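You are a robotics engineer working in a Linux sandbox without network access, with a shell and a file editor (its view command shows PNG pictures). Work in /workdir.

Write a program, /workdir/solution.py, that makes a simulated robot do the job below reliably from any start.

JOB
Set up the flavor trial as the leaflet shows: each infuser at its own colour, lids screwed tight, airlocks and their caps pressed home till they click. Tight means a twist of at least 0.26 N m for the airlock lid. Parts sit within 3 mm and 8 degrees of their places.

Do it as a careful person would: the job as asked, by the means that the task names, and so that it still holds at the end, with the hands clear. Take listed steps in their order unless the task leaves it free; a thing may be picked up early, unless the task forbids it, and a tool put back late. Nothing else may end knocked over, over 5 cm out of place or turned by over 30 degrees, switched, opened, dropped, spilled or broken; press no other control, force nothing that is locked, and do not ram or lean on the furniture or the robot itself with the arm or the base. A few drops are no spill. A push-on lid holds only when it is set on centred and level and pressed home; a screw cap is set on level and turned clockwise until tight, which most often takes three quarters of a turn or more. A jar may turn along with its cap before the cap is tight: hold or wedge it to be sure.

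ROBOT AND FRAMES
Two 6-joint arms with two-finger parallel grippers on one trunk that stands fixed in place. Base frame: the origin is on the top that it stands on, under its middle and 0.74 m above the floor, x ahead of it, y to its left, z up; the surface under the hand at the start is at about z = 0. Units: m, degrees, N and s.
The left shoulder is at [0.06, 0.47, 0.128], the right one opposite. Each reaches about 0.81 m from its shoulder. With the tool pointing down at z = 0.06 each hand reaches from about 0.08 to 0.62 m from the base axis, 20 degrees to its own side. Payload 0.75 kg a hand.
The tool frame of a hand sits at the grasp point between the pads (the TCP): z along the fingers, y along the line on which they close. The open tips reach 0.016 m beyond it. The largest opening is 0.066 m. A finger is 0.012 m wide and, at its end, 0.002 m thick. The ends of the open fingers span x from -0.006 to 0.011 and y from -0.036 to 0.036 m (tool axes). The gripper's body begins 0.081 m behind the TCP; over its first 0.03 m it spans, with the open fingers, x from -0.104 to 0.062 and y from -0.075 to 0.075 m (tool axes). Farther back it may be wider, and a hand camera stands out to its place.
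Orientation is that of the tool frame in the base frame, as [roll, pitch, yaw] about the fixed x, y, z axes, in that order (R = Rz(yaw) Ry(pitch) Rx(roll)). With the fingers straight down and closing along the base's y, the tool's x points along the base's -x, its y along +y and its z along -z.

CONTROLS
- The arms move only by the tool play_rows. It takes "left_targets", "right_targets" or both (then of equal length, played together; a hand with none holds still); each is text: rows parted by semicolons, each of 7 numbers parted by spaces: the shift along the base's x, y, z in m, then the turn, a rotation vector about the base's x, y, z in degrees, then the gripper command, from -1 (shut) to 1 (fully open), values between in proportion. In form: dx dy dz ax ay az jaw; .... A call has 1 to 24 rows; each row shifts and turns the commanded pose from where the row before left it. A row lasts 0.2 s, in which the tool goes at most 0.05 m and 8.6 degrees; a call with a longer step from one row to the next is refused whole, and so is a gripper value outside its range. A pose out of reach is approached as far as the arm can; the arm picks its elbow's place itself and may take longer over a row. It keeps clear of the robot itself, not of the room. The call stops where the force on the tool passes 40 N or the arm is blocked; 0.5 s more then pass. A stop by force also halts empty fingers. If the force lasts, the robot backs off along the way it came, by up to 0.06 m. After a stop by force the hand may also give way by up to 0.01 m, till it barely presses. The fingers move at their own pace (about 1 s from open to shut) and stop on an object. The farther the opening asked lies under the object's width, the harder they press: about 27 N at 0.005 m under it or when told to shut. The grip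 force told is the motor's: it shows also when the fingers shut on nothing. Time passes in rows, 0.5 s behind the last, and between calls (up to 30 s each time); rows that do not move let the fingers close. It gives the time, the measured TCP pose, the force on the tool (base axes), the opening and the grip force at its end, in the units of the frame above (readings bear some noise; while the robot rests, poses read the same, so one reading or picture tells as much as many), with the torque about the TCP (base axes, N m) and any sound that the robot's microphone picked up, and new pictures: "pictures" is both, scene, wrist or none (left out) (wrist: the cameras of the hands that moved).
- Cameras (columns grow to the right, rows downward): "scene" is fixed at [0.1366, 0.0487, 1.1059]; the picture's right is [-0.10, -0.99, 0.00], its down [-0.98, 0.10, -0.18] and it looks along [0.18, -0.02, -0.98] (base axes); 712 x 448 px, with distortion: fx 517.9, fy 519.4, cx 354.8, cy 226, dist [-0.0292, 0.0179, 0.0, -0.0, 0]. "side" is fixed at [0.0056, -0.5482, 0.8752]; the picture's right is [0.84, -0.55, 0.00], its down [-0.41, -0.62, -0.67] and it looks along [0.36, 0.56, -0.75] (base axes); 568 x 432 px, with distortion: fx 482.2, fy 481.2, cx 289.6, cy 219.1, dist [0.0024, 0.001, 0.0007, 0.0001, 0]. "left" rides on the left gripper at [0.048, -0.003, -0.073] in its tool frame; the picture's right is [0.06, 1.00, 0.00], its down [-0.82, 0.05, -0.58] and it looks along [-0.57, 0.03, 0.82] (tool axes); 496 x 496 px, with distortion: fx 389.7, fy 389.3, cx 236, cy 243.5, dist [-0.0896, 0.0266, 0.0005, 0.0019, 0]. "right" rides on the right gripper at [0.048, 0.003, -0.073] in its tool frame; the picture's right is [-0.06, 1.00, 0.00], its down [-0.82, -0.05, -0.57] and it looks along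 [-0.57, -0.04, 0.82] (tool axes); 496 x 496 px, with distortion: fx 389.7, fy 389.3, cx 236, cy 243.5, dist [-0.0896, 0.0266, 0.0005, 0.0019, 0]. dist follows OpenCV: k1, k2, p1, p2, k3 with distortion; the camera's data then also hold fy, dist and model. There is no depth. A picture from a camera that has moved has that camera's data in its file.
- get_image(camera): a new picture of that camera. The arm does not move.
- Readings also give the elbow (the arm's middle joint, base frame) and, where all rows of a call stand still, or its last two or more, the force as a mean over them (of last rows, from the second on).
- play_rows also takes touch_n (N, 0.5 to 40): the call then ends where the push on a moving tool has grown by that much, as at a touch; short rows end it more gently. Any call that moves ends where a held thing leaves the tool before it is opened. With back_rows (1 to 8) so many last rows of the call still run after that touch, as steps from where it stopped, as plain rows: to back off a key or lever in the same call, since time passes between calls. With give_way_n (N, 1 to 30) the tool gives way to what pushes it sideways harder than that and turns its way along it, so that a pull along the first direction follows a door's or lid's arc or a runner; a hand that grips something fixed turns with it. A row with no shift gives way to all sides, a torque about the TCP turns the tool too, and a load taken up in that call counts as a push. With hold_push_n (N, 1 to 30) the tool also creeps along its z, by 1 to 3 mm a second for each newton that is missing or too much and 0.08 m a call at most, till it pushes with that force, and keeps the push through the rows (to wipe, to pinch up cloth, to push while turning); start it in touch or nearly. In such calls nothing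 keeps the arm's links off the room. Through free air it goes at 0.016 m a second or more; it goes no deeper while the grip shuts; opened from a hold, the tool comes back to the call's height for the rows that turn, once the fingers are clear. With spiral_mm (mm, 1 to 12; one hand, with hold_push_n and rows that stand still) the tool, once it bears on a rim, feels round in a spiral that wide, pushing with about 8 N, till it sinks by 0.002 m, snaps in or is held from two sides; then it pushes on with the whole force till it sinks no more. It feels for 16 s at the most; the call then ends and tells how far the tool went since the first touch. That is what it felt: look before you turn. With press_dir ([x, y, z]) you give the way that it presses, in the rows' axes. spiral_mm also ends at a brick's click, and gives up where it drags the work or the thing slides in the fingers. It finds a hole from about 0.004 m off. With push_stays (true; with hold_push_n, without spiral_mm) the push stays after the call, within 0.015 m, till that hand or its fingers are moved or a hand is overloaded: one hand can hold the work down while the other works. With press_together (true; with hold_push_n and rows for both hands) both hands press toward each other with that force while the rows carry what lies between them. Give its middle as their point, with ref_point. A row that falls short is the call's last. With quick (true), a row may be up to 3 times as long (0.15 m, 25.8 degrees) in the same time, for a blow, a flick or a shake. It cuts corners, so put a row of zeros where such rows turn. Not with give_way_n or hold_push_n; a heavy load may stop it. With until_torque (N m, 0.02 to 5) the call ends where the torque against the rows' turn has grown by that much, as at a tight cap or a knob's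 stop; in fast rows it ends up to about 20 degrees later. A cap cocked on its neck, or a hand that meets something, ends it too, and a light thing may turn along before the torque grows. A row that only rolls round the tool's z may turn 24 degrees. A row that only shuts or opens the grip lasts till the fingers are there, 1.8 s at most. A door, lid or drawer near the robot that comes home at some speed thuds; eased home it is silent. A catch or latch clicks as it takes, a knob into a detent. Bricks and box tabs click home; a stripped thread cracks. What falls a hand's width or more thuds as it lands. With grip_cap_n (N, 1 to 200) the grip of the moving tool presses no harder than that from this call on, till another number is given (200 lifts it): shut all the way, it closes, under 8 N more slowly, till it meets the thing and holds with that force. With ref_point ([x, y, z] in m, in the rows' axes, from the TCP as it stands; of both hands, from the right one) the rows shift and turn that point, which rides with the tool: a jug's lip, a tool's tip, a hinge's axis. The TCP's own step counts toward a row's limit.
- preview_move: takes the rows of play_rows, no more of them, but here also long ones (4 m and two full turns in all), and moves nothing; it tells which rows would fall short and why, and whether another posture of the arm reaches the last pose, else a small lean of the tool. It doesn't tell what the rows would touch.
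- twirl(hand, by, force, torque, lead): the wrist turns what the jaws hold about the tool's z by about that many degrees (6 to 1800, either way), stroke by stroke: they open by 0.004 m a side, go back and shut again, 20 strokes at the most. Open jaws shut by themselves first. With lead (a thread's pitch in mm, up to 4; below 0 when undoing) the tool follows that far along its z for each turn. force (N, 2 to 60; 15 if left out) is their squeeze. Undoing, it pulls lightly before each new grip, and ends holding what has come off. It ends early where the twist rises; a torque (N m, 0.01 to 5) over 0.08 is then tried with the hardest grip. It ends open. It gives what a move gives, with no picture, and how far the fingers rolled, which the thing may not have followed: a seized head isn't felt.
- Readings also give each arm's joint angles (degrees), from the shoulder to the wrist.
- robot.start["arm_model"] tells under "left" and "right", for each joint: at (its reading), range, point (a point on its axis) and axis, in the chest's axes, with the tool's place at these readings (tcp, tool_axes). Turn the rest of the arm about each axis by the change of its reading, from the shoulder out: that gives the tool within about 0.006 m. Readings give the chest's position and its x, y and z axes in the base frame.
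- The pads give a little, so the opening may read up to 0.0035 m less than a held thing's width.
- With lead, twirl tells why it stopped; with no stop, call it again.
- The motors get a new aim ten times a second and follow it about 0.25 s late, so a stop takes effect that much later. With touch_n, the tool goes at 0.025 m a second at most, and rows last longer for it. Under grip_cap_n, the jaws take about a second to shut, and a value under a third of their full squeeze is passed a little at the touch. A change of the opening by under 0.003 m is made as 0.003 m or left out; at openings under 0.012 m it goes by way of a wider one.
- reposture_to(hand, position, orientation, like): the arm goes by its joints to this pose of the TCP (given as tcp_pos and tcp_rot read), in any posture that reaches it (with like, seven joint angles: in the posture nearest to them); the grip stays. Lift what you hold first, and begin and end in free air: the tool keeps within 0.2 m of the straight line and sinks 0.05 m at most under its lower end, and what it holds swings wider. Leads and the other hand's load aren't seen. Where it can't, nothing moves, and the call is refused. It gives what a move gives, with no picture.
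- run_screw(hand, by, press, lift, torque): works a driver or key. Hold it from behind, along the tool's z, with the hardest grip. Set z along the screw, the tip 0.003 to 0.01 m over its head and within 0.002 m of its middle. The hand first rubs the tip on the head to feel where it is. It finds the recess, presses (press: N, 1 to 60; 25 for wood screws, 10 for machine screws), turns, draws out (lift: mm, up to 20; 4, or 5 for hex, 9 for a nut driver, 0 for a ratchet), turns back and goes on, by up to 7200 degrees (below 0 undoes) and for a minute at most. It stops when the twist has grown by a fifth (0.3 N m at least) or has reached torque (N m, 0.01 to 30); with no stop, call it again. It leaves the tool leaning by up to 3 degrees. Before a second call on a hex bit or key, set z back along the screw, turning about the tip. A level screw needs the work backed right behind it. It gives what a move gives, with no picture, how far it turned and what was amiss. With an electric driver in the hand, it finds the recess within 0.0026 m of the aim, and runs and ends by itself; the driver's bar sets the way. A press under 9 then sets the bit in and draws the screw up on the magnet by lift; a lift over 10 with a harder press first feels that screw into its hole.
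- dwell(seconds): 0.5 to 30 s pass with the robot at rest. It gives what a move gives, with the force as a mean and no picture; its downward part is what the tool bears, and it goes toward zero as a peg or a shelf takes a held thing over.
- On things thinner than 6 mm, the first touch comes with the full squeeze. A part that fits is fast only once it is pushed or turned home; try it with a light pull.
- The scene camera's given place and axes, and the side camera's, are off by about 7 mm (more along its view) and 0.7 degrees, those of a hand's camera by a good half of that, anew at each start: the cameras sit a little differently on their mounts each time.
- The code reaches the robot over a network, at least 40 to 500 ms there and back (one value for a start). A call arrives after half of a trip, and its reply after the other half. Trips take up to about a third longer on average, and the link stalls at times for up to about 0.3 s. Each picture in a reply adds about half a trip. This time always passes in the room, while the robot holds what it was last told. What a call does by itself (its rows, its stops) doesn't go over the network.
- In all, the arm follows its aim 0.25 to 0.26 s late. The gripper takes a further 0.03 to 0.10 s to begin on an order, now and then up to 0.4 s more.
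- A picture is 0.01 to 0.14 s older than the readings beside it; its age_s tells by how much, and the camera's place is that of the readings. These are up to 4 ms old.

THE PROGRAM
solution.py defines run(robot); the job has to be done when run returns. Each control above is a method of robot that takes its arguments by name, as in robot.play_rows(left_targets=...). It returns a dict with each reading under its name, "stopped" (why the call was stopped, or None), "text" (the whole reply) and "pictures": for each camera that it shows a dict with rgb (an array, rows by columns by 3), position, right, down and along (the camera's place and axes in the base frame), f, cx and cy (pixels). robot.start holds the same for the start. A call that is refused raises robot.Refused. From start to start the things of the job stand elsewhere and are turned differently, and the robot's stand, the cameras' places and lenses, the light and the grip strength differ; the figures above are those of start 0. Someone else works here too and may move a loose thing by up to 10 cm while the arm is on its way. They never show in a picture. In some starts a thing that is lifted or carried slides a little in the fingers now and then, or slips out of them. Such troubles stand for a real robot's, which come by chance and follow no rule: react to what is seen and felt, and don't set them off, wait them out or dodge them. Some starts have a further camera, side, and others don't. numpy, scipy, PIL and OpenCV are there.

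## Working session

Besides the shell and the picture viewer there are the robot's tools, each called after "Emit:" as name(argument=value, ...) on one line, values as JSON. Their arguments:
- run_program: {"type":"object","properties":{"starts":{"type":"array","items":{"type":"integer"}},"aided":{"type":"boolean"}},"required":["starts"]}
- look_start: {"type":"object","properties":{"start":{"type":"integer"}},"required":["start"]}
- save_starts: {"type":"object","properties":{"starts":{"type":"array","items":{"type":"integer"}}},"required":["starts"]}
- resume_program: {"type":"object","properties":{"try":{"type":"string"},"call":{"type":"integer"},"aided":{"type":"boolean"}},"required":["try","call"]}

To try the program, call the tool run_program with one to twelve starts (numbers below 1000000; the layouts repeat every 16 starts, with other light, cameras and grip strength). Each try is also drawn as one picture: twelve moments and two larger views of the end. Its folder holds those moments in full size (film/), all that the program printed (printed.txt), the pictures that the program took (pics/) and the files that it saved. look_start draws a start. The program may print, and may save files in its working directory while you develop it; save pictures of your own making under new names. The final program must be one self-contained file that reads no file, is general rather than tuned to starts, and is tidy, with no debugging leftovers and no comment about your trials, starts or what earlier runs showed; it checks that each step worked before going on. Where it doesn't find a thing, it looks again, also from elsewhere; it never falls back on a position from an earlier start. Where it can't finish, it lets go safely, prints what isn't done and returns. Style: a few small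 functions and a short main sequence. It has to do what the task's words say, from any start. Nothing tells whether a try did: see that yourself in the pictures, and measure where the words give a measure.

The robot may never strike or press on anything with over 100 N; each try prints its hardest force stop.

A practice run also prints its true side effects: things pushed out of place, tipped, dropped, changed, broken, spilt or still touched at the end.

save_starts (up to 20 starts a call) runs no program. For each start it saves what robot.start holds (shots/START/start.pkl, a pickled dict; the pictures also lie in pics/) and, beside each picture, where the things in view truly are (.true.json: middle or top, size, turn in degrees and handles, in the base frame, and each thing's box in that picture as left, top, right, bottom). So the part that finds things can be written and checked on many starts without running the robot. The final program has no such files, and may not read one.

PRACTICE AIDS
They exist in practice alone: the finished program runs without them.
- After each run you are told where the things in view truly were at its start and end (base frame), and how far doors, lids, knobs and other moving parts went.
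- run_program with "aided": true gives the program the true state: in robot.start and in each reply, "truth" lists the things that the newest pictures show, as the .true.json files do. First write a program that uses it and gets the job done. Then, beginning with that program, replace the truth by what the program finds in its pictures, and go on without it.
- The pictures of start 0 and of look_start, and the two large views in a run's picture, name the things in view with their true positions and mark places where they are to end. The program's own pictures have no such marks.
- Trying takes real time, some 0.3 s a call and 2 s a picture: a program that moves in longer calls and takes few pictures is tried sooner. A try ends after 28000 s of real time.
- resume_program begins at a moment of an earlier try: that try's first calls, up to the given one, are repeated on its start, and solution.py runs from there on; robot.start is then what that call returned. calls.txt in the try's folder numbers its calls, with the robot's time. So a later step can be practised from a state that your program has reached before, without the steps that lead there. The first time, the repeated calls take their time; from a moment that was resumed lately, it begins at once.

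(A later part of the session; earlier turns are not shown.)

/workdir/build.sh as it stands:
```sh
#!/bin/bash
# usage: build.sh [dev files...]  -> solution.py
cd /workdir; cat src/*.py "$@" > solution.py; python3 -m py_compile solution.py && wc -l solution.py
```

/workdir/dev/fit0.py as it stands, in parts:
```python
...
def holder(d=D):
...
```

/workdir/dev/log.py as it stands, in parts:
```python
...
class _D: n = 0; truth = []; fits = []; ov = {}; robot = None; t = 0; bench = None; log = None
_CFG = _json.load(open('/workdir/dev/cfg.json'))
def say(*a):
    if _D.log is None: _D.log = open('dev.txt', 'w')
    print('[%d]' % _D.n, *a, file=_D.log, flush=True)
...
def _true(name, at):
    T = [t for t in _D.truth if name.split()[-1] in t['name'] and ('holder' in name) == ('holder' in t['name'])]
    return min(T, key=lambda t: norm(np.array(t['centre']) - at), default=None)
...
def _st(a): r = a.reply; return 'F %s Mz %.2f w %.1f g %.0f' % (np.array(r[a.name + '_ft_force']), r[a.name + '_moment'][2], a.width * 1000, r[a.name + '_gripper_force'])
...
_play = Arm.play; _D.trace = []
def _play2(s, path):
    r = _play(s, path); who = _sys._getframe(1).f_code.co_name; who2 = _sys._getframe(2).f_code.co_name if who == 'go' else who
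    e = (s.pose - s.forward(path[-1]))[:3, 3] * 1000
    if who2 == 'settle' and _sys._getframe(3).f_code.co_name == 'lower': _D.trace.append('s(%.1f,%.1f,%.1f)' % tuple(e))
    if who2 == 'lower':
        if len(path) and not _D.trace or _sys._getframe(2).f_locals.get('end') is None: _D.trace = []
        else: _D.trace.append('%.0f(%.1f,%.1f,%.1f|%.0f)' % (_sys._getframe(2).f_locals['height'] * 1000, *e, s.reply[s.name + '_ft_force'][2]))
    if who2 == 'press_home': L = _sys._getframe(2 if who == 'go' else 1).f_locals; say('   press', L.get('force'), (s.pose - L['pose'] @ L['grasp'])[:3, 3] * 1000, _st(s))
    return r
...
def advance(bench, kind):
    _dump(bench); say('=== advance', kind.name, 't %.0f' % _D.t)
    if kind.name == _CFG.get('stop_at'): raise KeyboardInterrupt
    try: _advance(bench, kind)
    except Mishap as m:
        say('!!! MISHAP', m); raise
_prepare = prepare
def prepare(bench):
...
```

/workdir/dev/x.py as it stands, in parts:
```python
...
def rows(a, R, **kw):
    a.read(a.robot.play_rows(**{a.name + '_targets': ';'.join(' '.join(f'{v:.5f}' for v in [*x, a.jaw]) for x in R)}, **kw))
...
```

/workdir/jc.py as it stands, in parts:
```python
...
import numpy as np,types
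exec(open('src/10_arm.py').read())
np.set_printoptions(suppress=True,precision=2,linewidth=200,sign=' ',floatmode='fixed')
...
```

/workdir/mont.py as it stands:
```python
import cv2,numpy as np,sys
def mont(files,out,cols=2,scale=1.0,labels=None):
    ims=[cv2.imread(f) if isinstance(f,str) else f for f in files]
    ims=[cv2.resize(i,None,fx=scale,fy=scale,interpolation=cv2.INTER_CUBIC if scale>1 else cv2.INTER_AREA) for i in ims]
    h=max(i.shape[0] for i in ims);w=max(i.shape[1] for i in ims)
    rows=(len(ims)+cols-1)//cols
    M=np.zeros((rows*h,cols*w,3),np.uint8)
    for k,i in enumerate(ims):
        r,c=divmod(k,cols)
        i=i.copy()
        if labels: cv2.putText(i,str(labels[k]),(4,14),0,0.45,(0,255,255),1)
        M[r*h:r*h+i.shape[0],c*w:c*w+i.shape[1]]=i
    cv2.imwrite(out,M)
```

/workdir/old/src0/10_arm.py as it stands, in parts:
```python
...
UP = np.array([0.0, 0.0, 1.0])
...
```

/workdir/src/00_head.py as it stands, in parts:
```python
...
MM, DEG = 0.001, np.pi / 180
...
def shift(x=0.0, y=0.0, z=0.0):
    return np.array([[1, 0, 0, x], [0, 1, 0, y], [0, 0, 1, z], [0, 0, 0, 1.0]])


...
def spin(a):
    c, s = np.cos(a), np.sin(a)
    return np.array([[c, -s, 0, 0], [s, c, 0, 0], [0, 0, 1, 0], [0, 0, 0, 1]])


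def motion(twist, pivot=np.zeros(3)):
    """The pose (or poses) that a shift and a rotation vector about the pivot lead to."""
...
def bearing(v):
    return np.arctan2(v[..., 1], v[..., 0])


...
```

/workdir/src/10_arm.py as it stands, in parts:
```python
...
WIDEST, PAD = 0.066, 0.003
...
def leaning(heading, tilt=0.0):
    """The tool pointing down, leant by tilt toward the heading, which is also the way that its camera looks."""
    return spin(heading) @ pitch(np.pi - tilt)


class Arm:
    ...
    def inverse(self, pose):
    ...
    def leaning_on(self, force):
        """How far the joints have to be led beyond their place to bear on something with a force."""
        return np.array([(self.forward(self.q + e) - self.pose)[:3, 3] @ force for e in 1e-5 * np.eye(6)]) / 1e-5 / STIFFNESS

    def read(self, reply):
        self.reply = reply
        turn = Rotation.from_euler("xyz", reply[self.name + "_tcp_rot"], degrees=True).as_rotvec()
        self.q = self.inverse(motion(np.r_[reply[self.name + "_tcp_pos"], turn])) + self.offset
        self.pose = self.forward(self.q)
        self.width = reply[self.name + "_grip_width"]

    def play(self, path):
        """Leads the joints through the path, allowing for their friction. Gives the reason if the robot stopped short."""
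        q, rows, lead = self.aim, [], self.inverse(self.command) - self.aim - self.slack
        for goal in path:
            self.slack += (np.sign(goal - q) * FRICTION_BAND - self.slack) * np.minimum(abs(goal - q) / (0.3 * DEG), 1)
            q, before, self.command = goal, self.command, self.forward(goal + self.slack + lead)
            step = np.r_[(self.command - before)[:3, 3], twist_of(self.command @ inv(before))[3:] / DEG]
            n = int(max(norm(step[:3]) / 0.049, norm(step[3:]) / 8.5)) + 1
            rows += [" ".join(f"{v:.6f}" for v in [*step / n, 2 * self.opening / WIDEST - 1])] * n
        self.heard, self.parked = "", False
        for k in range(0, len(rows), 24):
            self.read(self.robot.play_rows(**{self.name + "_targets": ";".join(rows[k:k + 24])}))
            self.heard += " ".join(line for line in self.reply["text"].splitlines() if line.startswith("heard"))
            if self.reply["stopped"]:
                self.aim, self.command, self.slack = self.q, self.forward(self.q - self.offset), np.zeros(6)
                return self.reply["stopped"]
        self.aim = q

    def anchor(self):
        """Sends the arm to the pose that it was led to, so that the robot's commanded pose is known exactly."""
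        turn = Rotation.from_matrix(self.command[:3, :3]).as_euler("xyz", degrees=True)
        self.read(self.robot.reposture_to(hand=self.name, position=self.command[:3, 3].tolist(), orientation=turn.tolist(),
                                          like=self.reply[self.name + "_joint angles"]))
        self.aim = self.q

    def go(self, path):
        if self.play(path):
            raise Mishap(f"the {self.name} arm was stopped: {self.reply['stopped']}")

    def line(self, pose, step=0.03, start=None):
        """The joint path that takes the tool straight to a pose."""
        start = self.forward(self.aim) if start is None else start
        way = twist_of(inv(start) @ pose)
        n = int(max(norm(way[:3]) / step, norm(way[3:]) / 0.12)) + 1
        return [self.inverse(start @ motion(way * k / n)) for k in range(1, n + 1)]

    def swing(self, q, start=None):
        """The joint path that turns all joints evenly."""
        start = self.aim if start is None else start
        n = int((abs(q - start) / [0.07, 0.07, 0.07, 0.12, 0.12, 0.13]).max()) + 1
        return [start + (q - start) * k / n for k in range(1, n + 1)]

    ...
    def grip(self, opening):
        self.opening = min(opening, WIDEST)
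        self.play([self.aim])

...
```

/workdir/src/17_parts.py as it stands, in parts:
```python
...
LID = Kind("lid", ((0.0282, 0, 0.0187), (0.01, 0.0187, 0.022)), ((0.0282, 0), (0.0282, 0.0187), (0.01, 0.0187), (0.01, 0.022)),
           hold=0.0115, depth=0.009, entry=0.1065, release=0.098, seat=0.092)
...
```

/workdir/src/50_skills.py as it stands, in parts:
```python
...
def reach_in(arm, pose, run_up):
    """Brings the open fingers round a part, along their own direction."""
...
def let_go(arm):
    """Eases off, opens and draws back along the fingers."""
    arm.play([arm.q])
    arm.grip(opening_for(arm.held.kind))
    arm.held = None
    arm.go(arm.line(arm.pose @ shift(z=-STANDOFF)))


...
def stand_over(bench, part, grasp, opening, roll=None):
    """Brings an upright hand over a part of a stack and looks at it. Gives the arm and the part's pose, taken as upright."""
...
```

```bash
cd /workdir && ls runs | tail -8 && sed -n 1,80p runs/030_start16/dev.txt | cut -c1-200; ls runs/030_start16/st runs/028_start16/st
```

```text
025_start29
025_start30
025_start31
026_start16
027_start16
028_start16
029_start16
030_start16
[360] === advance lid t 573
[360] screw_down lid slot 1
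[364]   fit check_seat lid 0.68/1.00 moved [-1.6  1.4  3.2] tilt 0.5 | err [-0.8  2.7 -0.8] tilt 0
[368] reach_in -> [ 0.9  0.3 -0.6] F [ 2.2 -0.9  3.5] Mz -0.10 w 64.1 g 0
[370] twist -> q6 -121 off [-0.4 -0.9] z 113.8 F [ 1.5 -0.8  9.7] Mz 0.15 w 54.5 g 31
[371] twist -> q6 -86 off [-0.5 -0.8] z 113.5 F [ 1.1 -1.7 10.3] Mz 0.19 w 54.5 g 31
[372] twist -> q6 -51 off [-0.3 -0.8] z 112.9 F [ 2.3 -2.6 10.2] Mz 0.16 w 54.5 g 31
[373] twist -> q6 -16 off [-0.4 -0.9] z 112.4 F [ 2.  -2.9 10.9] Mz 0.19 w 54.5 g 31
[374] twist -> q6 19 off [-0.6 -1.1] z 112.1 F [ 1.5 -0.9  9.8] Mz 0.14 w 54.5 g 31
[375] twist -> q6 54 off [-0.4 -1.2] z 111.7 F [ 2.5 -2.8 11.1] Mz 0.15 w 54.5 g 31
[376] twist -> q6 89 off [-0.5 -1.2] z 111.2 F [ 2.1 -2.3 11.8] Mz 0.21 w 54.5 g 30
[377] twist -> q6 124 off [-0.4 -1.2] z 110.8 F [1.3 0.  9.6] Mz 0.13 w 54.5 g 30
[384]   fit check_seat lid 0.68/1.00 moved [-1.7  0.1  0.8] tilt 0.5 | err [-0.9  2.4 -0.2] tilt 0
[387] reach_in -> [0.1 1.1 1.1] F [ 1.  -1.3  2.8] Mz -0.08 w 65.5 g 0
[389] twist -> q6 -120 off [-0.3 -0.1] z 108.8 F [ 2. -2. 12.] Mz 0.19 w 55.4 g 30
[390] twist -> q6 -86 off [ 0.1 -0.4] z 108.4 F [ 3.  -3.9 13. ] Mz 0.15 w 55.1 g 31
[391] twist -> q6 -50 off [-0.1 -0.6] z 107.9 F [-0.9  2.   7.7] Mz 0.15 w 55.1 g 30
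[392] twist -> q6 -15 off [-0.3 -0.5] z 107.3 F [ 4.4 -7.2 12.7] Mz 0.15 w 55.1 g 30
[393] twist -> q6 20 off [-0.4 -0.4] z 106.9 F [ 0.   0.8 10.4] Mz 0.17 w 55.1 g 30
[394] twist -> q6 55 off [-0.3 -0.4] z 106.5 F [ 2.3 -2.7 13.4] Mz 0.17 w 55.1 g 29
[395] twist -> q6 90 off [-0.2 -0.4] z 106.1 F [ 2.1 -0.9 11.5] Mz 0.12 w 55.1 g 30
[396] twist -> q6 125 off [ 0.2 -0.5] z 105.8 F [ 2.3 -2.4 11.8] Mz 0.23 w 55.1 g 30
[403]   fit check_seat lid 0.70/1.00 moved [-1.3  0.  -1.9] tilt 0.4 | err [-0.5  2.3  0.1] tilt 0
[406] reach_in -> [-0.2  0.1  0.8] F [ 0.8 -1.2  3.3] Mz -0.11 w 66.1 g 0
[408] twist -> q6 -121 off [0.7 0.6] z 106.9 F [-0.2  0.7 11.2] Mz 0.25 w 55.4 g 31
[409] twist -> q6 -86 off [ 0.4 -0. ] z 106.8 F [ 3.2 -3.5 13. ] Mz 0.22 w 55.4 g 31
[410] twist -> q6 -51 off [ 0.3 -0.3] z 106.6 F [ 3.1 -3.3 11.8] Mz 0.26 w 55.4 g 31
[411] twist -> q6 -16 off [ 0.4 -0.5] z 106.5 F [ 2.6 -1.6 12. ] Mz 0.29 w 55.4 g 31
[412] twist -> q6 -1 off [ 0.3 -0.5] z 104.8 F [ 2.3 -4.6 21. ] Mz 0.34 w 55.4 g 31
[413] twist -> q6 14 off [ 0.8 -0.8] z 104.5 F [-0.1  0.1 19.6] Mz 0.34 w 55.4 g 31
[414] twist -> q6 29 off [ 0.8 -1.1] z 102.9 F [-0.4  2.6 19.1] Mz 0.38 w 55.4 g 31
[421]   fit check_seat lid 0.69/1.00 moved [-0.7  0.3 -2.2] tilt 0.3 | err [-0.9  2.6 -0.2] tilt 0
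[425] reach_in -> [ 0.8  0.8 -1.6] F [ 2.3 -1.7  4. ] Mz -0.11 w 66.1 g 0
[427] twist -> q6 -121 off [-1.5 -1.1] z 109.6 F [-2.   1.7  6.8] Mz 0.17 w 55.1 g 31
[428] twist -> q6 -86 off [-1.1 -0.7] z 109.5 F [-0.5  0.5  7.8] Mz 0.22 w 55.1 g 30
[429] twist -> q6 -51 off [-1.3 -0.6] z 109.2 F [-1.1  1.1  7.1] Mz 0.21 w 55.1 g 31
[430] twist -> q6 -16 off [-1.9  0.2] z 109.2 F [ 1.5 -3.3  9.3] Mz 0.27 w 55.1 g 30
[431] twist -> q6 -1 off [-1.6  0.2] z 109.0 F [-2.7  2.4 17.1] Mz 0.38 w 55.1 g 30
[432] twist -> q6 14 off [-0.3  0.4] z 108.8 F [-5.1  9.2 15.7] Mz 0.35 w 55.1 g 30
[433] twist -> q6 29 off [-0.1  0.1] z 108.6 F [-5.6 10.  15.6] Mz 0.47 w 55.1 g 30
[440]   fit check_seat lid 0.70/1.00 moved [-0.6  0.8 -2.5] tilt 0.3 | err [-0.8  3.1 -0.5] tilt 0
[443] reach_in -> [0.  0.2 0.4] F [ 1.3 -1.   3.3] Mz -0.06 w 66.1 g 0
[445] twist -> q6 -120 off [ 0.1 -0.2] z 106.8 F [ 1.9 -4.8 12. ] Mz 0.30 w 54.5 g 31
[446] twist -> q6 -105 off [-0.  -0.4] z 106.6 F [-3.6  5.6 18. ] Mz 0.32 w 54.5 g 31
[447] twist -> q6 -91 off [ 0.  -1.1] z 106.2 F [-2.4  3.8 18.5] Mz 0.38 w 54.5 g 31
[448] twist -> q6 -75 off [-0.3 -1.5] z 106.2 F [-4.4  8.3 18.8] Mz 0.36 w 54.5 g 30
[451] !!! MISHAP the lid does not get tight
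[453] === advance lid t 726
[453] screw_down lid slot 1
[456]   fit check_seat lid 0.70/1.00 moved [-0.7 -0.1 -2.1] tilt 0.3 | err [ 0.1  3.2 -0.1] tilt 0
[461] reach_in -> [-0.5  0.  -1. ] F [ 1.1 -1.9  3.1] Mz -0.10 w 65.5 g 0
[463] twist -> q6 -121 off [0.3 1.5] z 109.2 F [-0.6  0.6  8.7] Mz 0.20 w 54.2 g 30
[464] twist -> q6 -85 off [-0.   0.2] z 108.8 F [ 1.9 -2.9 10.5] Mz 0.19 w 54.2 g 31
[465] twist -> q6 -51 off [-0.2  0.1] z 108.8 F [ 3.7 -4.8 11. ] Mz 0.29 w 54.2 g 31
[466] twist -> q6 -36 off [-0.2 -0.2] z 108.5 F [ 0.7 -3.4 18.7] Mz 0.43 w 54.2 g 31
[467] twist -> q6 -21 off [-0.5 -0.4] z 108.4 F [-2.3  3.1 17.5] Mz 0.34 w 54.2 g 32
[468] twist -> q6 -5 off [ 0.1 -1.1] z 108.1 F [-3.3  5.5 15.3] Mz 0.37 w 54.2 g 31
[474]   fit check_seat lid 0.71/1.00 moved [-1.5 -0.5 -2.5] tilt 0.4 | err [-0.7  1.8 -0.5] tilt 0
[477] reach_in -> [-0.3  0.5  1.1] F [ 2.1 -2.2  2.8] Mz -0.08 w 66.1 g 0
[479] twist -> q6 -120 off [1.3 1. ] z 106.6 F [ 2.  -1.4 10.9] Mz 0.24 w 54.8 g 31
[480] twist -> q6 -86 off [1.1 0.5] z 106.4 F [ 3.4 -3.5 12.7] Mz 0.22 w 54.8 g 31
[481] twist -> q6 -50 off [0.8 0.3] z 106.1 F [-0.3  0.6 11.1] Mz 0.21 w 54.8 g 30
[482] twist -> q6 -16 off [-0.1 -0.2] z 105.5 F [ 1.8  0.  10.2] Mz 0.30 w 54.8 g 30
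[483] twist -> q6 -1 off [-0.1 -0. ] z 104.1 F [ 2.8 -4.5 21.6] Mz 0.36 w 54.5 g 30
[484] twist -> q6 14 off [ 0.1 -0.3] z 103.8 F [-0.4  1.  19.6] Mz 0.38 w 54.5 g 30
[485] twist -> q6 29 off [ 1. -0.] z 103.5 F [ 0.7  1.3 20.4] Mz 0.45 w 54.5 g 30
[492]   fit check_seat lid 0.70/1.00 moved [-0.6  0.1 -2.4] tilt 0.2 | err [-0.8  2.4 -0.4] tilt 0
[497] reach_in -> [-0.5  0.5 -1.1] F [ 1.8 -0.8  4.3] Mz -0.08 w 65.5 g 0
[499] twist -> q6 -121 off [-0.8  0.1] z 109.1 F [ 0.7 -0.5  8.3] Mz 0.22 w 54.2 g 30
[500] twist -> q6 -86 off [-0.7 -0. ] z 109.1 F [ 0.2 -0.6  9. ] Mz 0.23 w 54.2 g 31
[501] twist -> q6 -51 off [-0.6  0.1] z 109.2 F [ 0.7 -0.5  7.8] Mz 0.24 w 54.2 g 31
[502] twist -> q6 -15 off [-0.7 -0.1] z 109.2 F [-1.4  2.3  8.2] Mz 0.26 w 54.2 g 30
[503] twist -> q6 19 off [-0.6 -0. ] z 109.2 F [-1.9  2.7  7.7] Mz 0.23 w 54.2 g 31
[504] twist -> q6 55 off [-0.5 -0.1] z 109.3 F [-0.9  1.1  8.1] Mz 0.28 w 54.2 g 31
[505] twist -> q6 69 off [-1.3 -0.1] z 108.6 F [ 2.1 -3.  18.7] Mz 0.32 w 54.2 g 30
[506] twist -> q6 85 off [-1.7 -0.4] z 108.7 F [ 2.2 -2.7 20.8] Mz 0.35 w 54.2 g 31
[507] twist -> q6 99 off [-1.3 -1.1] z 108.7 F [-2.4  5.2 16.2] Mz 0.35 w 54.2 g 31
[514]   fit check_seat lid 0.70/1.00 moved [-1.7 -0.2 -2.1] tilt 0.8 | err [ 0.1  2.1 -0.1] tilt 0
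[518] reach_in -> [-0.5  1.5 -1.7] F [ 1.2 -1.1  3.4] Mz -0.09 w 66.1 g 0
[520] twist -> q6 -121 off [-0.2  1. ] z 107.6 F [ 0.6 -1.6  8.5] Mz 0.23 w 54.5 g 32
runs/028_start16/st:
121.pkl
152.pkl
183.pkl
212.pkl
242.pkl
271.pkl
330.pkl
355.pkl
383.pkl
391.pkl
400.pkl
426.pkl
454.pkl
463.pkl
473.pkl
482.pkl
490.pkl
499.pkl
508.pkl
55.pkl
83.pkl

runs/030_start16/st:
1033.pkl
1114.pkl
1181.pkl
1218.pkl
1244.pkl
1334.pkl
360.pkl
453.pkl
547.pkl
624.pkl
707.pkl
787.pkl
873.pkl
952.pkl
```

```bash
cd /workdir && sed -n 1,70p runs/030_start16/calls.log | cut -c1-220; cat ov.py; ls start0 start0/pics; cat runs/030_start16/printed.txt | head -30
```

```text
356 l park<prepare [246.6 656.2 330.7] F [4.6 5.6 6.7] w 64.1
357 l anchor<park [248.5 656.7 328.1] F [-1.7 -0.2  0.5] w 64.1
358 r park<prepare [ 398.4 -561.1  352.6] F [ 8.5 -3.   7. ] w 65.8
359 r park<prepare [ 249.7 -651.1  347. ] F [ 5.5 -4.3  6.2] w 65.8
360 r anchor<park [ 245.9 -650.5  324.5] F [ 5.5 -4.   6.7] w 65.8
361 l travel<stand_over [394.  133.2 185. ] F [-10.1  10.2  -4.8] w 64.1 bod[407, 162, 18]/90/-157
362 l travel<stand_over [331.3  55.1 157.4] F [-5.4  8.8 -1.8] w 64.1 lid[333, 63, 109]/0/-26 inf[334, 62, 83]/0/22 jar[333, 63, 56]/0/-39
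363 l travel<stand_over [334.2  59.6 149.8] F [  7.7 -13.1   2. ] w 64.1 lid[333, 63, 109]/0/-26 inf[334, 62, 83]/0/22 jar[333, 63, 56]/0/-39
365 l reach_in<screw_down [331.6  60.1 133.8] F [  9.4 -12.5   2. ] w 64.1 lid[333, 63, 109]/0/-26 inf[334, 62, 83]/0/22 jar[333, 63, 56]/0/-39
366 l settle<reach_in [331.4  59.  137. ] F [-0.1  0.6  2.2] w 64.1 lid[333, 63, 109]/0/-26 inf[334, 62, 83]/0/22 jar[333, 63, 56]/0/-39
367 l settle<reach_in [330.9  58.7 134.9] F [ 1.3 -1.4  4.3] w 64.1 lid[333, 63, 109]/0/-26 inf[334, 62, 83]/0/22 jar[333, 63, 56]/0/-39
368 l reach_in<screw_down [330.9  58.5 114.1] F [ 2.2 -0.9  3.5] w 64.1 lid[333, 63, 109]/0/-26 inf[334, 62, 83]/0/22 jar[333, 63, 56]/0/-39
369 l grip<screw_down [330.9  58.6 113.7] F [1.9 0.1 5.1] w 54.5 lid[333, 63, 109]/0/-26 inf[333, 62, 83]/0/22 jar[333, 63, 56]/0/-39
370 l twist<screw_down [330.7  58.5 113.1] F [ 1.5 -0.8  9.7] w 54.5 lid[332, 63, 109]/0/-60 inf[333, 62, 83]/0/21 jar[333, 62, 56]/0/-40
371 l twist<screw_down [330.6  58.6 112.8] F [ 1.1 -1.7 10.3] w 54.5 lid[332, 63, 108]/0/-96 inf[333, 62, 83]/0/20 jar[332, 62, 56]/0/-41
372 l twist<screw_down [330.8  58.6 112.2] F [ 2.3 -2.6 10.2] w 54.5 lid[333, 63, 108]/0/-131 inf[333, 62, 83]/0/19 jar[333, 62, 56]/0/-41
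373 l twist<screw_down [330.7  58.5 111.7] F [ 2.  -2.9 10.9] w 54.5 lid[333, 63, 108]/0/-166 inf[333, 62, 83]/0/19 jar[333, 62, 56]/0/-41
374 l twist<screw_down [330.5  58.3 111.4] F [ 1.5 -0.9  9.8] w 54.5 lid[333, 62, 107]/0/159 inf[333, 62, 82]/0/19 jar[333, 62, 55]/0/-41
375 l twist<screw_down [330.6  58.2 111. ] F [ 2.5 -2.8 11.1] w 54.5 lid[333, 62, 107]/0/124 inf[333, 62, 82]/0/19 jar[333, 62, 55]/0/-42
376 l twist<screw_down [330.5  58.2 110.5] F [ 2.1 -2.3 11.8] w 54.5 lid[333, 62, 106]/0/89 inf[333, 62, 82]/0/19 jar[333, 62, 55]/0/-42
377 l twist<screw_down [330.6  58.2 110.1] F [1.3 0.  9.6] w 54.5 lid[332, 62, 106]/0/54 inf[333, 62, 82]/0/18 jar[333, 62, 55]/0/-42
378 l let_go<screw_down [330.7  57.8 110.3] F [ 3.7 -4.5 -1.1] w 54.5 lid[333, 62, 106]/0/54 inf[333, 61, 83]/0/19 jar[333, 62, 56]/0/-42
379 l grip<let_go [330.9  56.7 110.4] F [ 5.9 -7.1 -0.5] w 65.5 lid[333, 62, 106]/0/54 inf[333, 61, 83]/0/19 jar[333, 62, 56]/0/-42
380 l let_go<screw_down [328.7  56.9 163.2] F [ 0.3  1.7 -5.5] w 65.5 lid[333, 62, 106]/0/54 inf[333, 61, 83]/0/19 jar[333, 62, 56]/0/-42
381 l travel<stand_over [329.1  55.9 167.7] F [-5.   5.2 -2.3] w 65.5 lid[333, 62, 106]/0/54 inf[333, 61, 83]/0/19 jar[333, 62, 56]/0/-42
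382 l travel<stand_over [331.7  57.8 169.2] F [-7.8 11.9 -4.9] w 65.5 lid[333, 62, 106]/0/54 inf[333, 61, 83]/0/19 jar[333, 62, 56]/0/-42
383 l travel<stand_over [332.5  58.3 152.8] F [ 0.7 -3.4  4.2] w 65.5 lid[333, 62, 106]/0/54 inf[333, 61, 83]/0/19 jar[333, 62, 56]/0/-42
385 l reach_in<screw_down [332.2  58.6 131.9] F [ 0.9 -1.8  3.7] w 65.5 lid[333, 62, 106]/0/54 inf[333, 61, 83]/0/19 jar[333, 62, 56]/0/-42
386 l settle<reach_in [330.5  57.8 128.7] F [ 3.1 -4.3  3.1] w 65.5 lid[333, 62, 106]/0/54 inf[333, 61, 83]/0/19 jar[333, 62, 56]/0/-42
387 l reach_in<screw_down [329.8  57.8 109.9] F [ 1.  -1.3  2.8] w 65.5 lid[333, 62, 106]/0/54 inf[333, 61, 83]/0/19 jar[333, 62, 56]/0/-42
388 l grip<screw_down [329.9  57.4 108.8] F [-0.6  2.3  3.3] w 55.4 lid[332, 61, 106]/1/54 inf[332, 61, 83]/1/19 jar[332, 62, 56]/1/-42
389 l twist<screw_down [330.6  58.  108.1] F [ 2. -2. 12.] w 55.4 lid[332, 62, 106]/0/20 inf[332, 61, 83]/0/19 jar[333, 62, 56]/0/-42
390 l twist<screw_down [331.   57.7 107.7] F [ 3.  -3.9 13. ] w 55.1 lid[333, 62, 105]/0/-15 inf[333, 61, 82]/0/18 jar[333, 62, 55]/0/-42
391 l twist<screw_down [330.8  57.5 107.2] F [-0.9  2.   7.7] w 55.1 lid[333, 62, 105]/0/-51 inf[333, 61, 82]/0/18 jar[333, 62, 55]/0/-42
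392 l twist<screw_down [330.6  57.6 106.6] F [ 4.4 -7.2 12.7] w 55.1 lid[333, 62, 104]/0/-86 inf[333, 61, 82]/0/18 jar[333, 62, 55]/0/-42
393 l twist<screw_down [330.5  57.7 106.2] F [ 0.   0.8 10.4] w 55.1 lid[333, 62, 104]/0/-121 inf[333, 61, 82]/0/18 jar[333, 62, 55]/0/-43
394 l twist<screw_down [330.6  57.7 105.8] F [ 2.3 -2.7 13.4] w 55.1 lid[333, 62, 104]/0/-156 inf[333, 61, 82]/0/17 jar[333, 62, 55]/0/-43
395 l twist<screw_down [330.7  57.7 105.4] F [ 2.1 -0.9 11.5] w 55.1 lid[333, 62, 103]/0/169 inf[333, 61, 82]/0/17 jar[333, 62, 55]/0/-43
396 l twist<screw_down [331.1  57.6 105.1] F [ 2.3 -2.4 11.8] w 55.1 lid[333, 62, 103]/0/134 inf[333, 61, 82]/0/5 jar[333, 62, 55]/0/-55
397 l let_go<screw_down [330.9  57.5 105.3] F [-0.1  1.9 -1.7] w 55.1 lid[333, 62, 103]/0/134 inf[333, 61, 83]/0/5 jar[333, 62, 56]/0/-56
398 l grip<let_go [331.   56.4 105.5] F [ 3.3 -3.5 -0.5] w 66.1 lid[333, 62, 103]/0/134 inf[333, 61, 83]/0/5 jar[333, 62, 56]/0/-56
399 l let_go<screw_down [330.2  56.7 155.8] F [ 0.6  0.  -4.8] w 66.1 lid[333, 62, 103]/0/134 inf[333, 61, 83]/0/5 jar[333, 62, 56]/0/-56
400 l travel<stand_over [329.8  55.3 165.7] F [-3.3  5.3 -2.2] w 66.1 lid[333, 62, 103]/0/134 inf[333, 61, 83]/0/5 jar[333, 62, 56]/0/-56
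401 l travel<stand_over [331.1  56.  167.2] F [-1.4  0.9 -0.5] w 66.1 lid[333, 62, 103]/0/134 inf[333, 61, 83]/0/5 jar[333, 62, 56]/0/-56
402 l travel<stand_over [333.6  60.3 152. ] F [ 2.1 -4.7  3.1] w 66.1 lid[333, 62, 103]/0/134 inf[333, 61, 83]/0/5 jar[333, 62, 56]/0/-56
404 l reach_in<screw_down [330.7  58.1 131.1] F [ 1.5 -1.9  3.3] w 66.1 lid[333, 62, 103]/0/134 inf[333, 61, 83]/0/5 jar[333, 62, 56]/0/-56
405 l settle<reach_in [331.6  57.7 126.5] F [ 2.5 -2.6  3.4] w 66.1 lid[333, 62, 103]/0/134 inf[333, 61, 83]/0/5 jar[333, 62, 56]/0/-56
406 l reach_in<screw_down [331.2  58.2 107.6] F [ 0.8 -1.2  3.3] w 66.1 lid[333, 62, 103]/0/134 inf[333, 61, 83]/0/5 jar[333, 62, 56]/0/-56
407 l grip<screw_down [331.1  58.3 106.5] F [0.  1.5 3.9] w 55.4 lid[333, 62, 103]/0/134 inf[333, 61, 82]/0/5 jar[333, 62, 56]/0/-56
408 l twist<screw_down [332.   58.6 106.2] F [-0.2  0.7 11.2] w 55.4 lid[334, 62, 103]/0/100 inf[334, 62, 82]/0/-28 jar[334, 62, 55]/0/-89
409 l twist<screw_down [331.7  58.  106.1] F [ 3.2 -3.5 13. ] w 55.4 lid[333, 62, 103]/0/65 inf[333, 62, 82]/0/-63 jar[333, 62, 55]/0/-124
410 l twist<screw_down [331.6  57.7 105.9] F [ 3.1 -3.3 11.8] w 55.4 lid[333, 62, 103]/0/30 inf[333, 62, 82]/0/-98 jar[333, 62, 55]/0/-159
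411 l twist<screw_down [331.7  57.5 105.8] F [ 2.6 -1.6 12. ] w 55.4 lid[333, 62, 103]/0/-5 inf[333, 62, 82]/0/-133 jar[333, 62, 55]/0/166
412 l twist<screw_down [331.6  57.5 104.1] F [ 2.3 -4.6 21. ] w 55.4 lid[333, 62, 103]/0/-19 inf[333, 62, 82]/0/-147 jar[333, 62, 55]/0/152
413 l twist<screw_down [332.1  57.2 103.8] F [-0.1  0.1 19.6] w 55.4 lid[334, 62, 103]/0/-34 inf[334, 62, 82]/0/-163 jar[334, 62, 55]/0/137
414 l twist<screw_down [332.1  56.9 102.2] F [-0.4  2.6 19.1] w 55.4 lid[334, 62, 103]/0/-47 inf[334, 62, 82]/0/-175 jar[334, 62, 56]/0/125
415 l let_go<screw_down [332.2  56.5 102.6] F [ 2.1 -5.6  1.8] w 55.4 lid[334, 61, 103]/1/-47 inf[334, 62, 83]/1/-175 jar[334, 62, 56]/1/125
416 l grip<let_go [332.5  56.5 102.9] F [-2.5  3.  -3.5] w 66.1 lid[334, 62, 103]/0/-47 inf[334, 63, 82]/0/-175 jar[334, 62, 56]/0/125
417 l let_go<screw_down [332.4  56.4 152.1] F [-0.7 -0.1 -5. ] w 66.1 lid[334, 62, 103]/0/-47 inf[334, 63, 82]/0/-175 jar[334, 62, 56]/0/125
418 l travel<stand_over [333.1  58.6 166.3] F [-6.4 10.6 -3.8] w 66.1 lid[334, 62, 103]/0/-47 inf[334, 63, 82]/0/-175 jar[334, 62, 56]/0/125
419 l travel<stand_over [333.3  58.4 168.3] F [-8.  11.8 -5. ] w 66.1 lid[334, 62, 103]/0/-47 inf[334, 63, 82]/0/-175 jar[334, 62, 56]/0/125
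420 l travel<stand_over [332.6  59.2 151.7] F [ 1.9 -2.1  3.5] w 66.1 lid[334, 62, 103]/0/-47 inf[334, 63, 82]/0/-175 jar[334, 62, 56]/0/125
422 l reach_in<screw_down [332.5  58.4 128.8] F [ 2.3 -1.9  3.2] w 66.1 lid[334, 62, 103]/0/-47 inf[334, 63, 82]/0/-175 jar[334, 62, 56]/0/125
423 l settle<reach_in [331.1  57.8 126. ] F [ 3.2 -5.4  3.5] w 66.1 lid[334, 62, 103]/0/-47 inf[334, 63, 82]/0/-175 jar[334, 62, 56]/0/125
424 l settle<reach_in [332.1  57.6 130.1] F [ 2.7 -2.2  2.3] w 66.1 lid[334, 62, 103]/0/-47 inf[334, 63, 82]/0/-175 jar[334, 62, 56]/0/125
425 l reach_in<screw_down [331.2  57.4 109.7] F [ 2.3 -1.7  4. ] w 66.1 lid[334, 62, 103]/0/-47 inf[334, 63, 82]/0/-175 jar[334, 62, 56]/0/125
426 l grip<screw_down [331.4  57.5 109. ] F [1.  1.  4.8] w 55.1 lid[333, 62, 103]/0/-47 inf[333, 63, 83]/0/-175 jar[333, 62, 56]/0/125
427 l twist<screw_down [330.4  57.2 108.9] F [-2.   1.7  6.8] w 55.1 lid[333, 62, 103]/0/-82 inf[333, 62, 82]/0/150 jar[333, 62, 56]/0/90
428 l twist<screw_down [330.8  57.6 108.8] F [-0.5  0.5  7.8] w 55.1 lid[334, 62, 103]/0/-117 inf[334, 62, 82]/0/115 jar[334, 62, 55]/0/55
429 l twist<screw_down [330.6  57.7 108.5] F [-1.1  1.1  7.1] w 55.1 lid[333, 62, 103]/0/-152 inf[334, 62, 82]/0/80 jar[333, 62, 55]/0/20
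import sys,glob,cv2
from mont import mont
# ov.py RUN n1,n2,... [cols] [scale] [raw]: montage of overlays
d=sorted(glob.glob(f'runs/{sys.argv[1]}*'))[0]; ns=sys.argv[2].split(','); ims=[]
for n in ns:
    if len(sys.argv)>5:
        import pickle; im=cv2.imdecode(pickle.load(open(f'{d}/ov/{int(n):04d}.pic','rb'))['rgb'],1)[...,::-1]; ims.append((im[::-1,::-1] if im.shape[0]==im.shape[1] else im).copy())
    else: ims.append(cv2.imread(f'{d}/ov/{int(n):04d}.jpg'))
mont(ims,'v/a.png',cols=int(sys.argv[3]) if len(sys.argv)>3 else 3,scale=float(sys.argv[4]) if len(sys.argv)>4 else 1,labels=ns)
start0:
pics

start0/pics:
000_left.json
000_left.png
000_right.json
000_right.png
000_scene.json
000_scene.png
000_side.json
000_side.png
Trying again: the lid does not get tight
Trying again: the lid does not get tight
Trying again: the lid does not get tight
Trying again: the lid does not get tight
Trying again: the lid does not get tight
Trying again: the lid does not get tight
Trying again: the lid does not get tight
Trying again: the lid does not get tight
Trying again: the lid does not get tight
Trying again: the infuser is not seen in its place
Trying again: the lid does not get tight
Trying again: the lid does not get tight
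Not done: lid, airlock cap, airlock cap, airlock cap, airlock body, airlock body, airlock body, airlock bell, airlock bell, airlock bell, thermometer
```

```bash
cd /workdir && python3 - <<'E'
import re
p='src/10_arm.py'; s=open(p).read()
s=s.replace('def play(self, path):','def play(self, path, **stops):').replace('''";".join(rows[k:k + 24])}))''','''";".join(rows[k:k + 24])}, **stops))''')
open(p,'w').write(s)
p='dev/log.py'; s=open(p).read()
s=s.replace('''def _play2(s, path):
    r = _play(s, path);''','''def _play2(s, path, **kw):
    r = _play(s, path, **kw);''')
s=s.replace('''        say('!!! MISHAP', m); raise
''','''        say('!!! MISHAP', m); _D.mishaps = getattr(_D, 'mishaps', 0) + 1
        if _D.mishaps >= _CFG.get('mishaps', 3): raise KeyboardInterrupt
        raise
''')
open(p,'w').write(s)
E
cat > dev/x1.py <<'E'

def _T():
    L = _true('lid', _D.at); J = _true('jar', _D.at - [0, 0, .05]); H = _true('holder', _D.at)
    return 'lid %s/%s rel %.0f jar %.0f holder %s %.1f' % ([round(v * 1000) for v in L['centre']], L['tilt'], (L['yaw'] - J['yaw']) % 360, J['yaw'], [round(v * 1000) for v in H['centre']], H['yaw'])
def advance(bench, kind):
    lid = [p for p in bench.parts if p.kind is LID and p.slot is not None][0]
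    grasp = shift(z=0.017) @ leaning(0); _D.at = lid.pose[:3, 3]
    u = bench.holder.pose[:3, 0]
    for F, tilts, across in ((5, (0, 0, 3, 4.5, 6, 7.5), 0), (5, (0, 3, 4.5, 6, 7.5), 1), (9, (0, 3, 4.5, 6), 0)):
        arm, pose = stand_over(bench, lid, grasp, WIDEST, -120 * DEG)
        # align closing axis with the holder
        d = (bearing(u) + across * np.pi / 2 - bearing((pose @ grasp)[:3, 1]) + 30 * DEG + np.pi / 4) % np.pi - np.pi / 4
        pose = pose @ spin(d if d < np.pi / 4 else d - np.pi)
        arm.go(arm.line(shift(z=0.04) @ pose @ grasp))
        reach_in(arm, pose @ grasp, 0.02); arm.grip(0); arm.held, arm.grasp = lid, grasp
        say('--- F', F, 'across', across, _st(arm), _T())
        level = shift(*pose[:2, 3], arm.pose[2, 3]); pivot = np.r_[pose[:2, 3], 0.02]
        for t in tilts:
            tool = motion(np.r_[0, 0, 0, t * DEG * np.cross(UP, u)], pivot) @ level @ leaning(bearing(-arm.pose[:3, 0]))
            q = arm.inverse(tool) + arm.leaning_on(F * -UP)
            arm.go(arm.swing(q) + [q, q])
            say('  tilt', t, 'lag', (arm.pose - tool)[:3, 3] * 1000, _st(arm), 'M', np.array(arm.reply[arm.name + '_moment']) * 100, _T())
            path = [q + [0, 0, 0, 0, 0, arm.sign * a * DEG] for a in (2, 4, 6, 8, 10, 12, 12, 12)]
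            r = arm.play(path, until_torque=0.3)
            say('     turned', 'STOP' if r else '', 'q6 %.1f' % ((arm.q - q)[5] * arm.sign / DEG), 'lag', (arm.pose - tool)[:3, 3] * 1000, _st(arm), _T())
            if r: say(arm.reply['text'][:600]); break
        q = arm.inverse(level @ leaning(bearing(-arm.pose[:3, 0]))); arm.go(arm.swing(q))
        say('  upright', _st(arm), _T())
        let_go(arm); say('  free', _T())
        arm.anchor()
    raise KeyboardInterrupt
E
echo '{"resume":["030_start16",453]}' > dev/cfg.json; ./build.sh dev/log.py dev/x1.py; sed -n 1,12p runs/030_start16/calls.txt | cut -c1-100;  grep -n "^45[0-9]" runs/030_start16/calls.txt | cut -c1-100
```

```text
1341 solution.py
1 4.9 s play_rows
2 8.8 s play_rows
3 9.0 s get_image
4 22.8 s play_rows
5 23.7 s play_rows
6 23.9 s get_image
7 26.8 s play_rows
8 27.7 s play_rows
9 27.9 s get_image
10 32.1 s play_rows
11 33.0 s play_rows
12 33.2 s get_image
450:450 723.3 s play_rows
451:451 724.4 s play_rows
452:452 725.2 s play_rows
453:453 726.1 s play_rows
454:454 729.4 s play_rows
455:455 730.3 s play_rows
456:456 730.5 s get_image
457:457 731.5 s play_rows
458:458 733.0 s play_rows
459:459 734.5 s play_rows
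```

Emit:
resume_program(try="030_start16", call=453, aided=true)

```text
start 16: the program ran to its end; ended at 840 s after 66 calls; force stops 0; side effects: none; picture: runs/031_start16/film.png
truly, at the start (base frame, m): jar holder middle [0.33, 0.04, 0.017], turned -90.0 degrees; trial jar middle [0.13, 0.026, 0.048], turned -160.0 degrees; ginger infuser middle [0.456, 0.291, 0.024], turned 6.0 degrees; airlock bell middle [0.479, -0.149, 0.019], turned 88.0 degrees; trial jar middle [0.384, 0.421, 0.048], turned -169.0 degrees; berry infuser middle [0.279, 0.444, 0.024], turned 23.0 degrees; airlock bell middle [0.524, -0.013, 0.019], turned 76.0 degrees; trial jar middle [0.489, 0.406, 0.048], turned -41.0 degrees; mint infuser middle [0.343, 0.323, 0.024], turned -74.0 degrees; airlock bell middle [0.092, -0.085, 0.019], turned 157.0 degrees; stick thermometer middle [0.455, -0.05, 0.067], turned -90.0 degrees; airlock lid middle [0.232, -0.248, 0.011], turned 132.0 degrees; airlock body middle [0.407, 0.162, 0.018], turned -157.0 degrees; airlock cap middle [0.235, 0.197, 0.006], turned 169.0 degrees; airlock lid middle [0.337, -0.193, 0.011], turned -29.0 degrees; airlock body middle [0.484, 0.2, 0.018], turned 142.0 degrees
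truly, at the end (base frame, m): jar holder middle [0.329, 0.039, 0.017], turned -90.0 degrees; trial jar middle [0.333, -0.033, 0.056], turned 58.0 degrees; ginger infuser middle [0.333, 0.156, 0.083], turned 0.0 degrees; airlock bell middle [0.479, -0.149, 0.019], turned 88.0 degrees; trial jar middle [0.333, 0.157, 0.056], turned -170.0 degrees; berry infuser middle [0.334, 0.062, 0.083], turned 155.0 degrees; airlock bell middle [0.524, -0.013, 0.019], turned 76.0 degrees; trial jar middle [0.334, 0.061, 0.056], turned 96.0 degrees; airlock bell middle [0.092, -0.085, 0.019], turned 157.0 degrees; stick thermometer middle [0.455, -0.05, 0.067], turned -90.0 degrees; airlock lid middle [0.333, -0.033, 0.103], turned 0.0 degrees; airlock body middle [0.407, 0.162, 0.018], turned -157.0 degrees; airlock cap middle [0.235, 0.197, 0.006], turned 169.0 degrees; airlock lid middle [0.334, 0.061, 0.103], turned -77.0 degrees; airlock body middle [0.484, 0.2, 0.018], turned 142.0 degrees; airlock cap middle [0.232, 0.125, 0.006], turned -116.0 degrees
```

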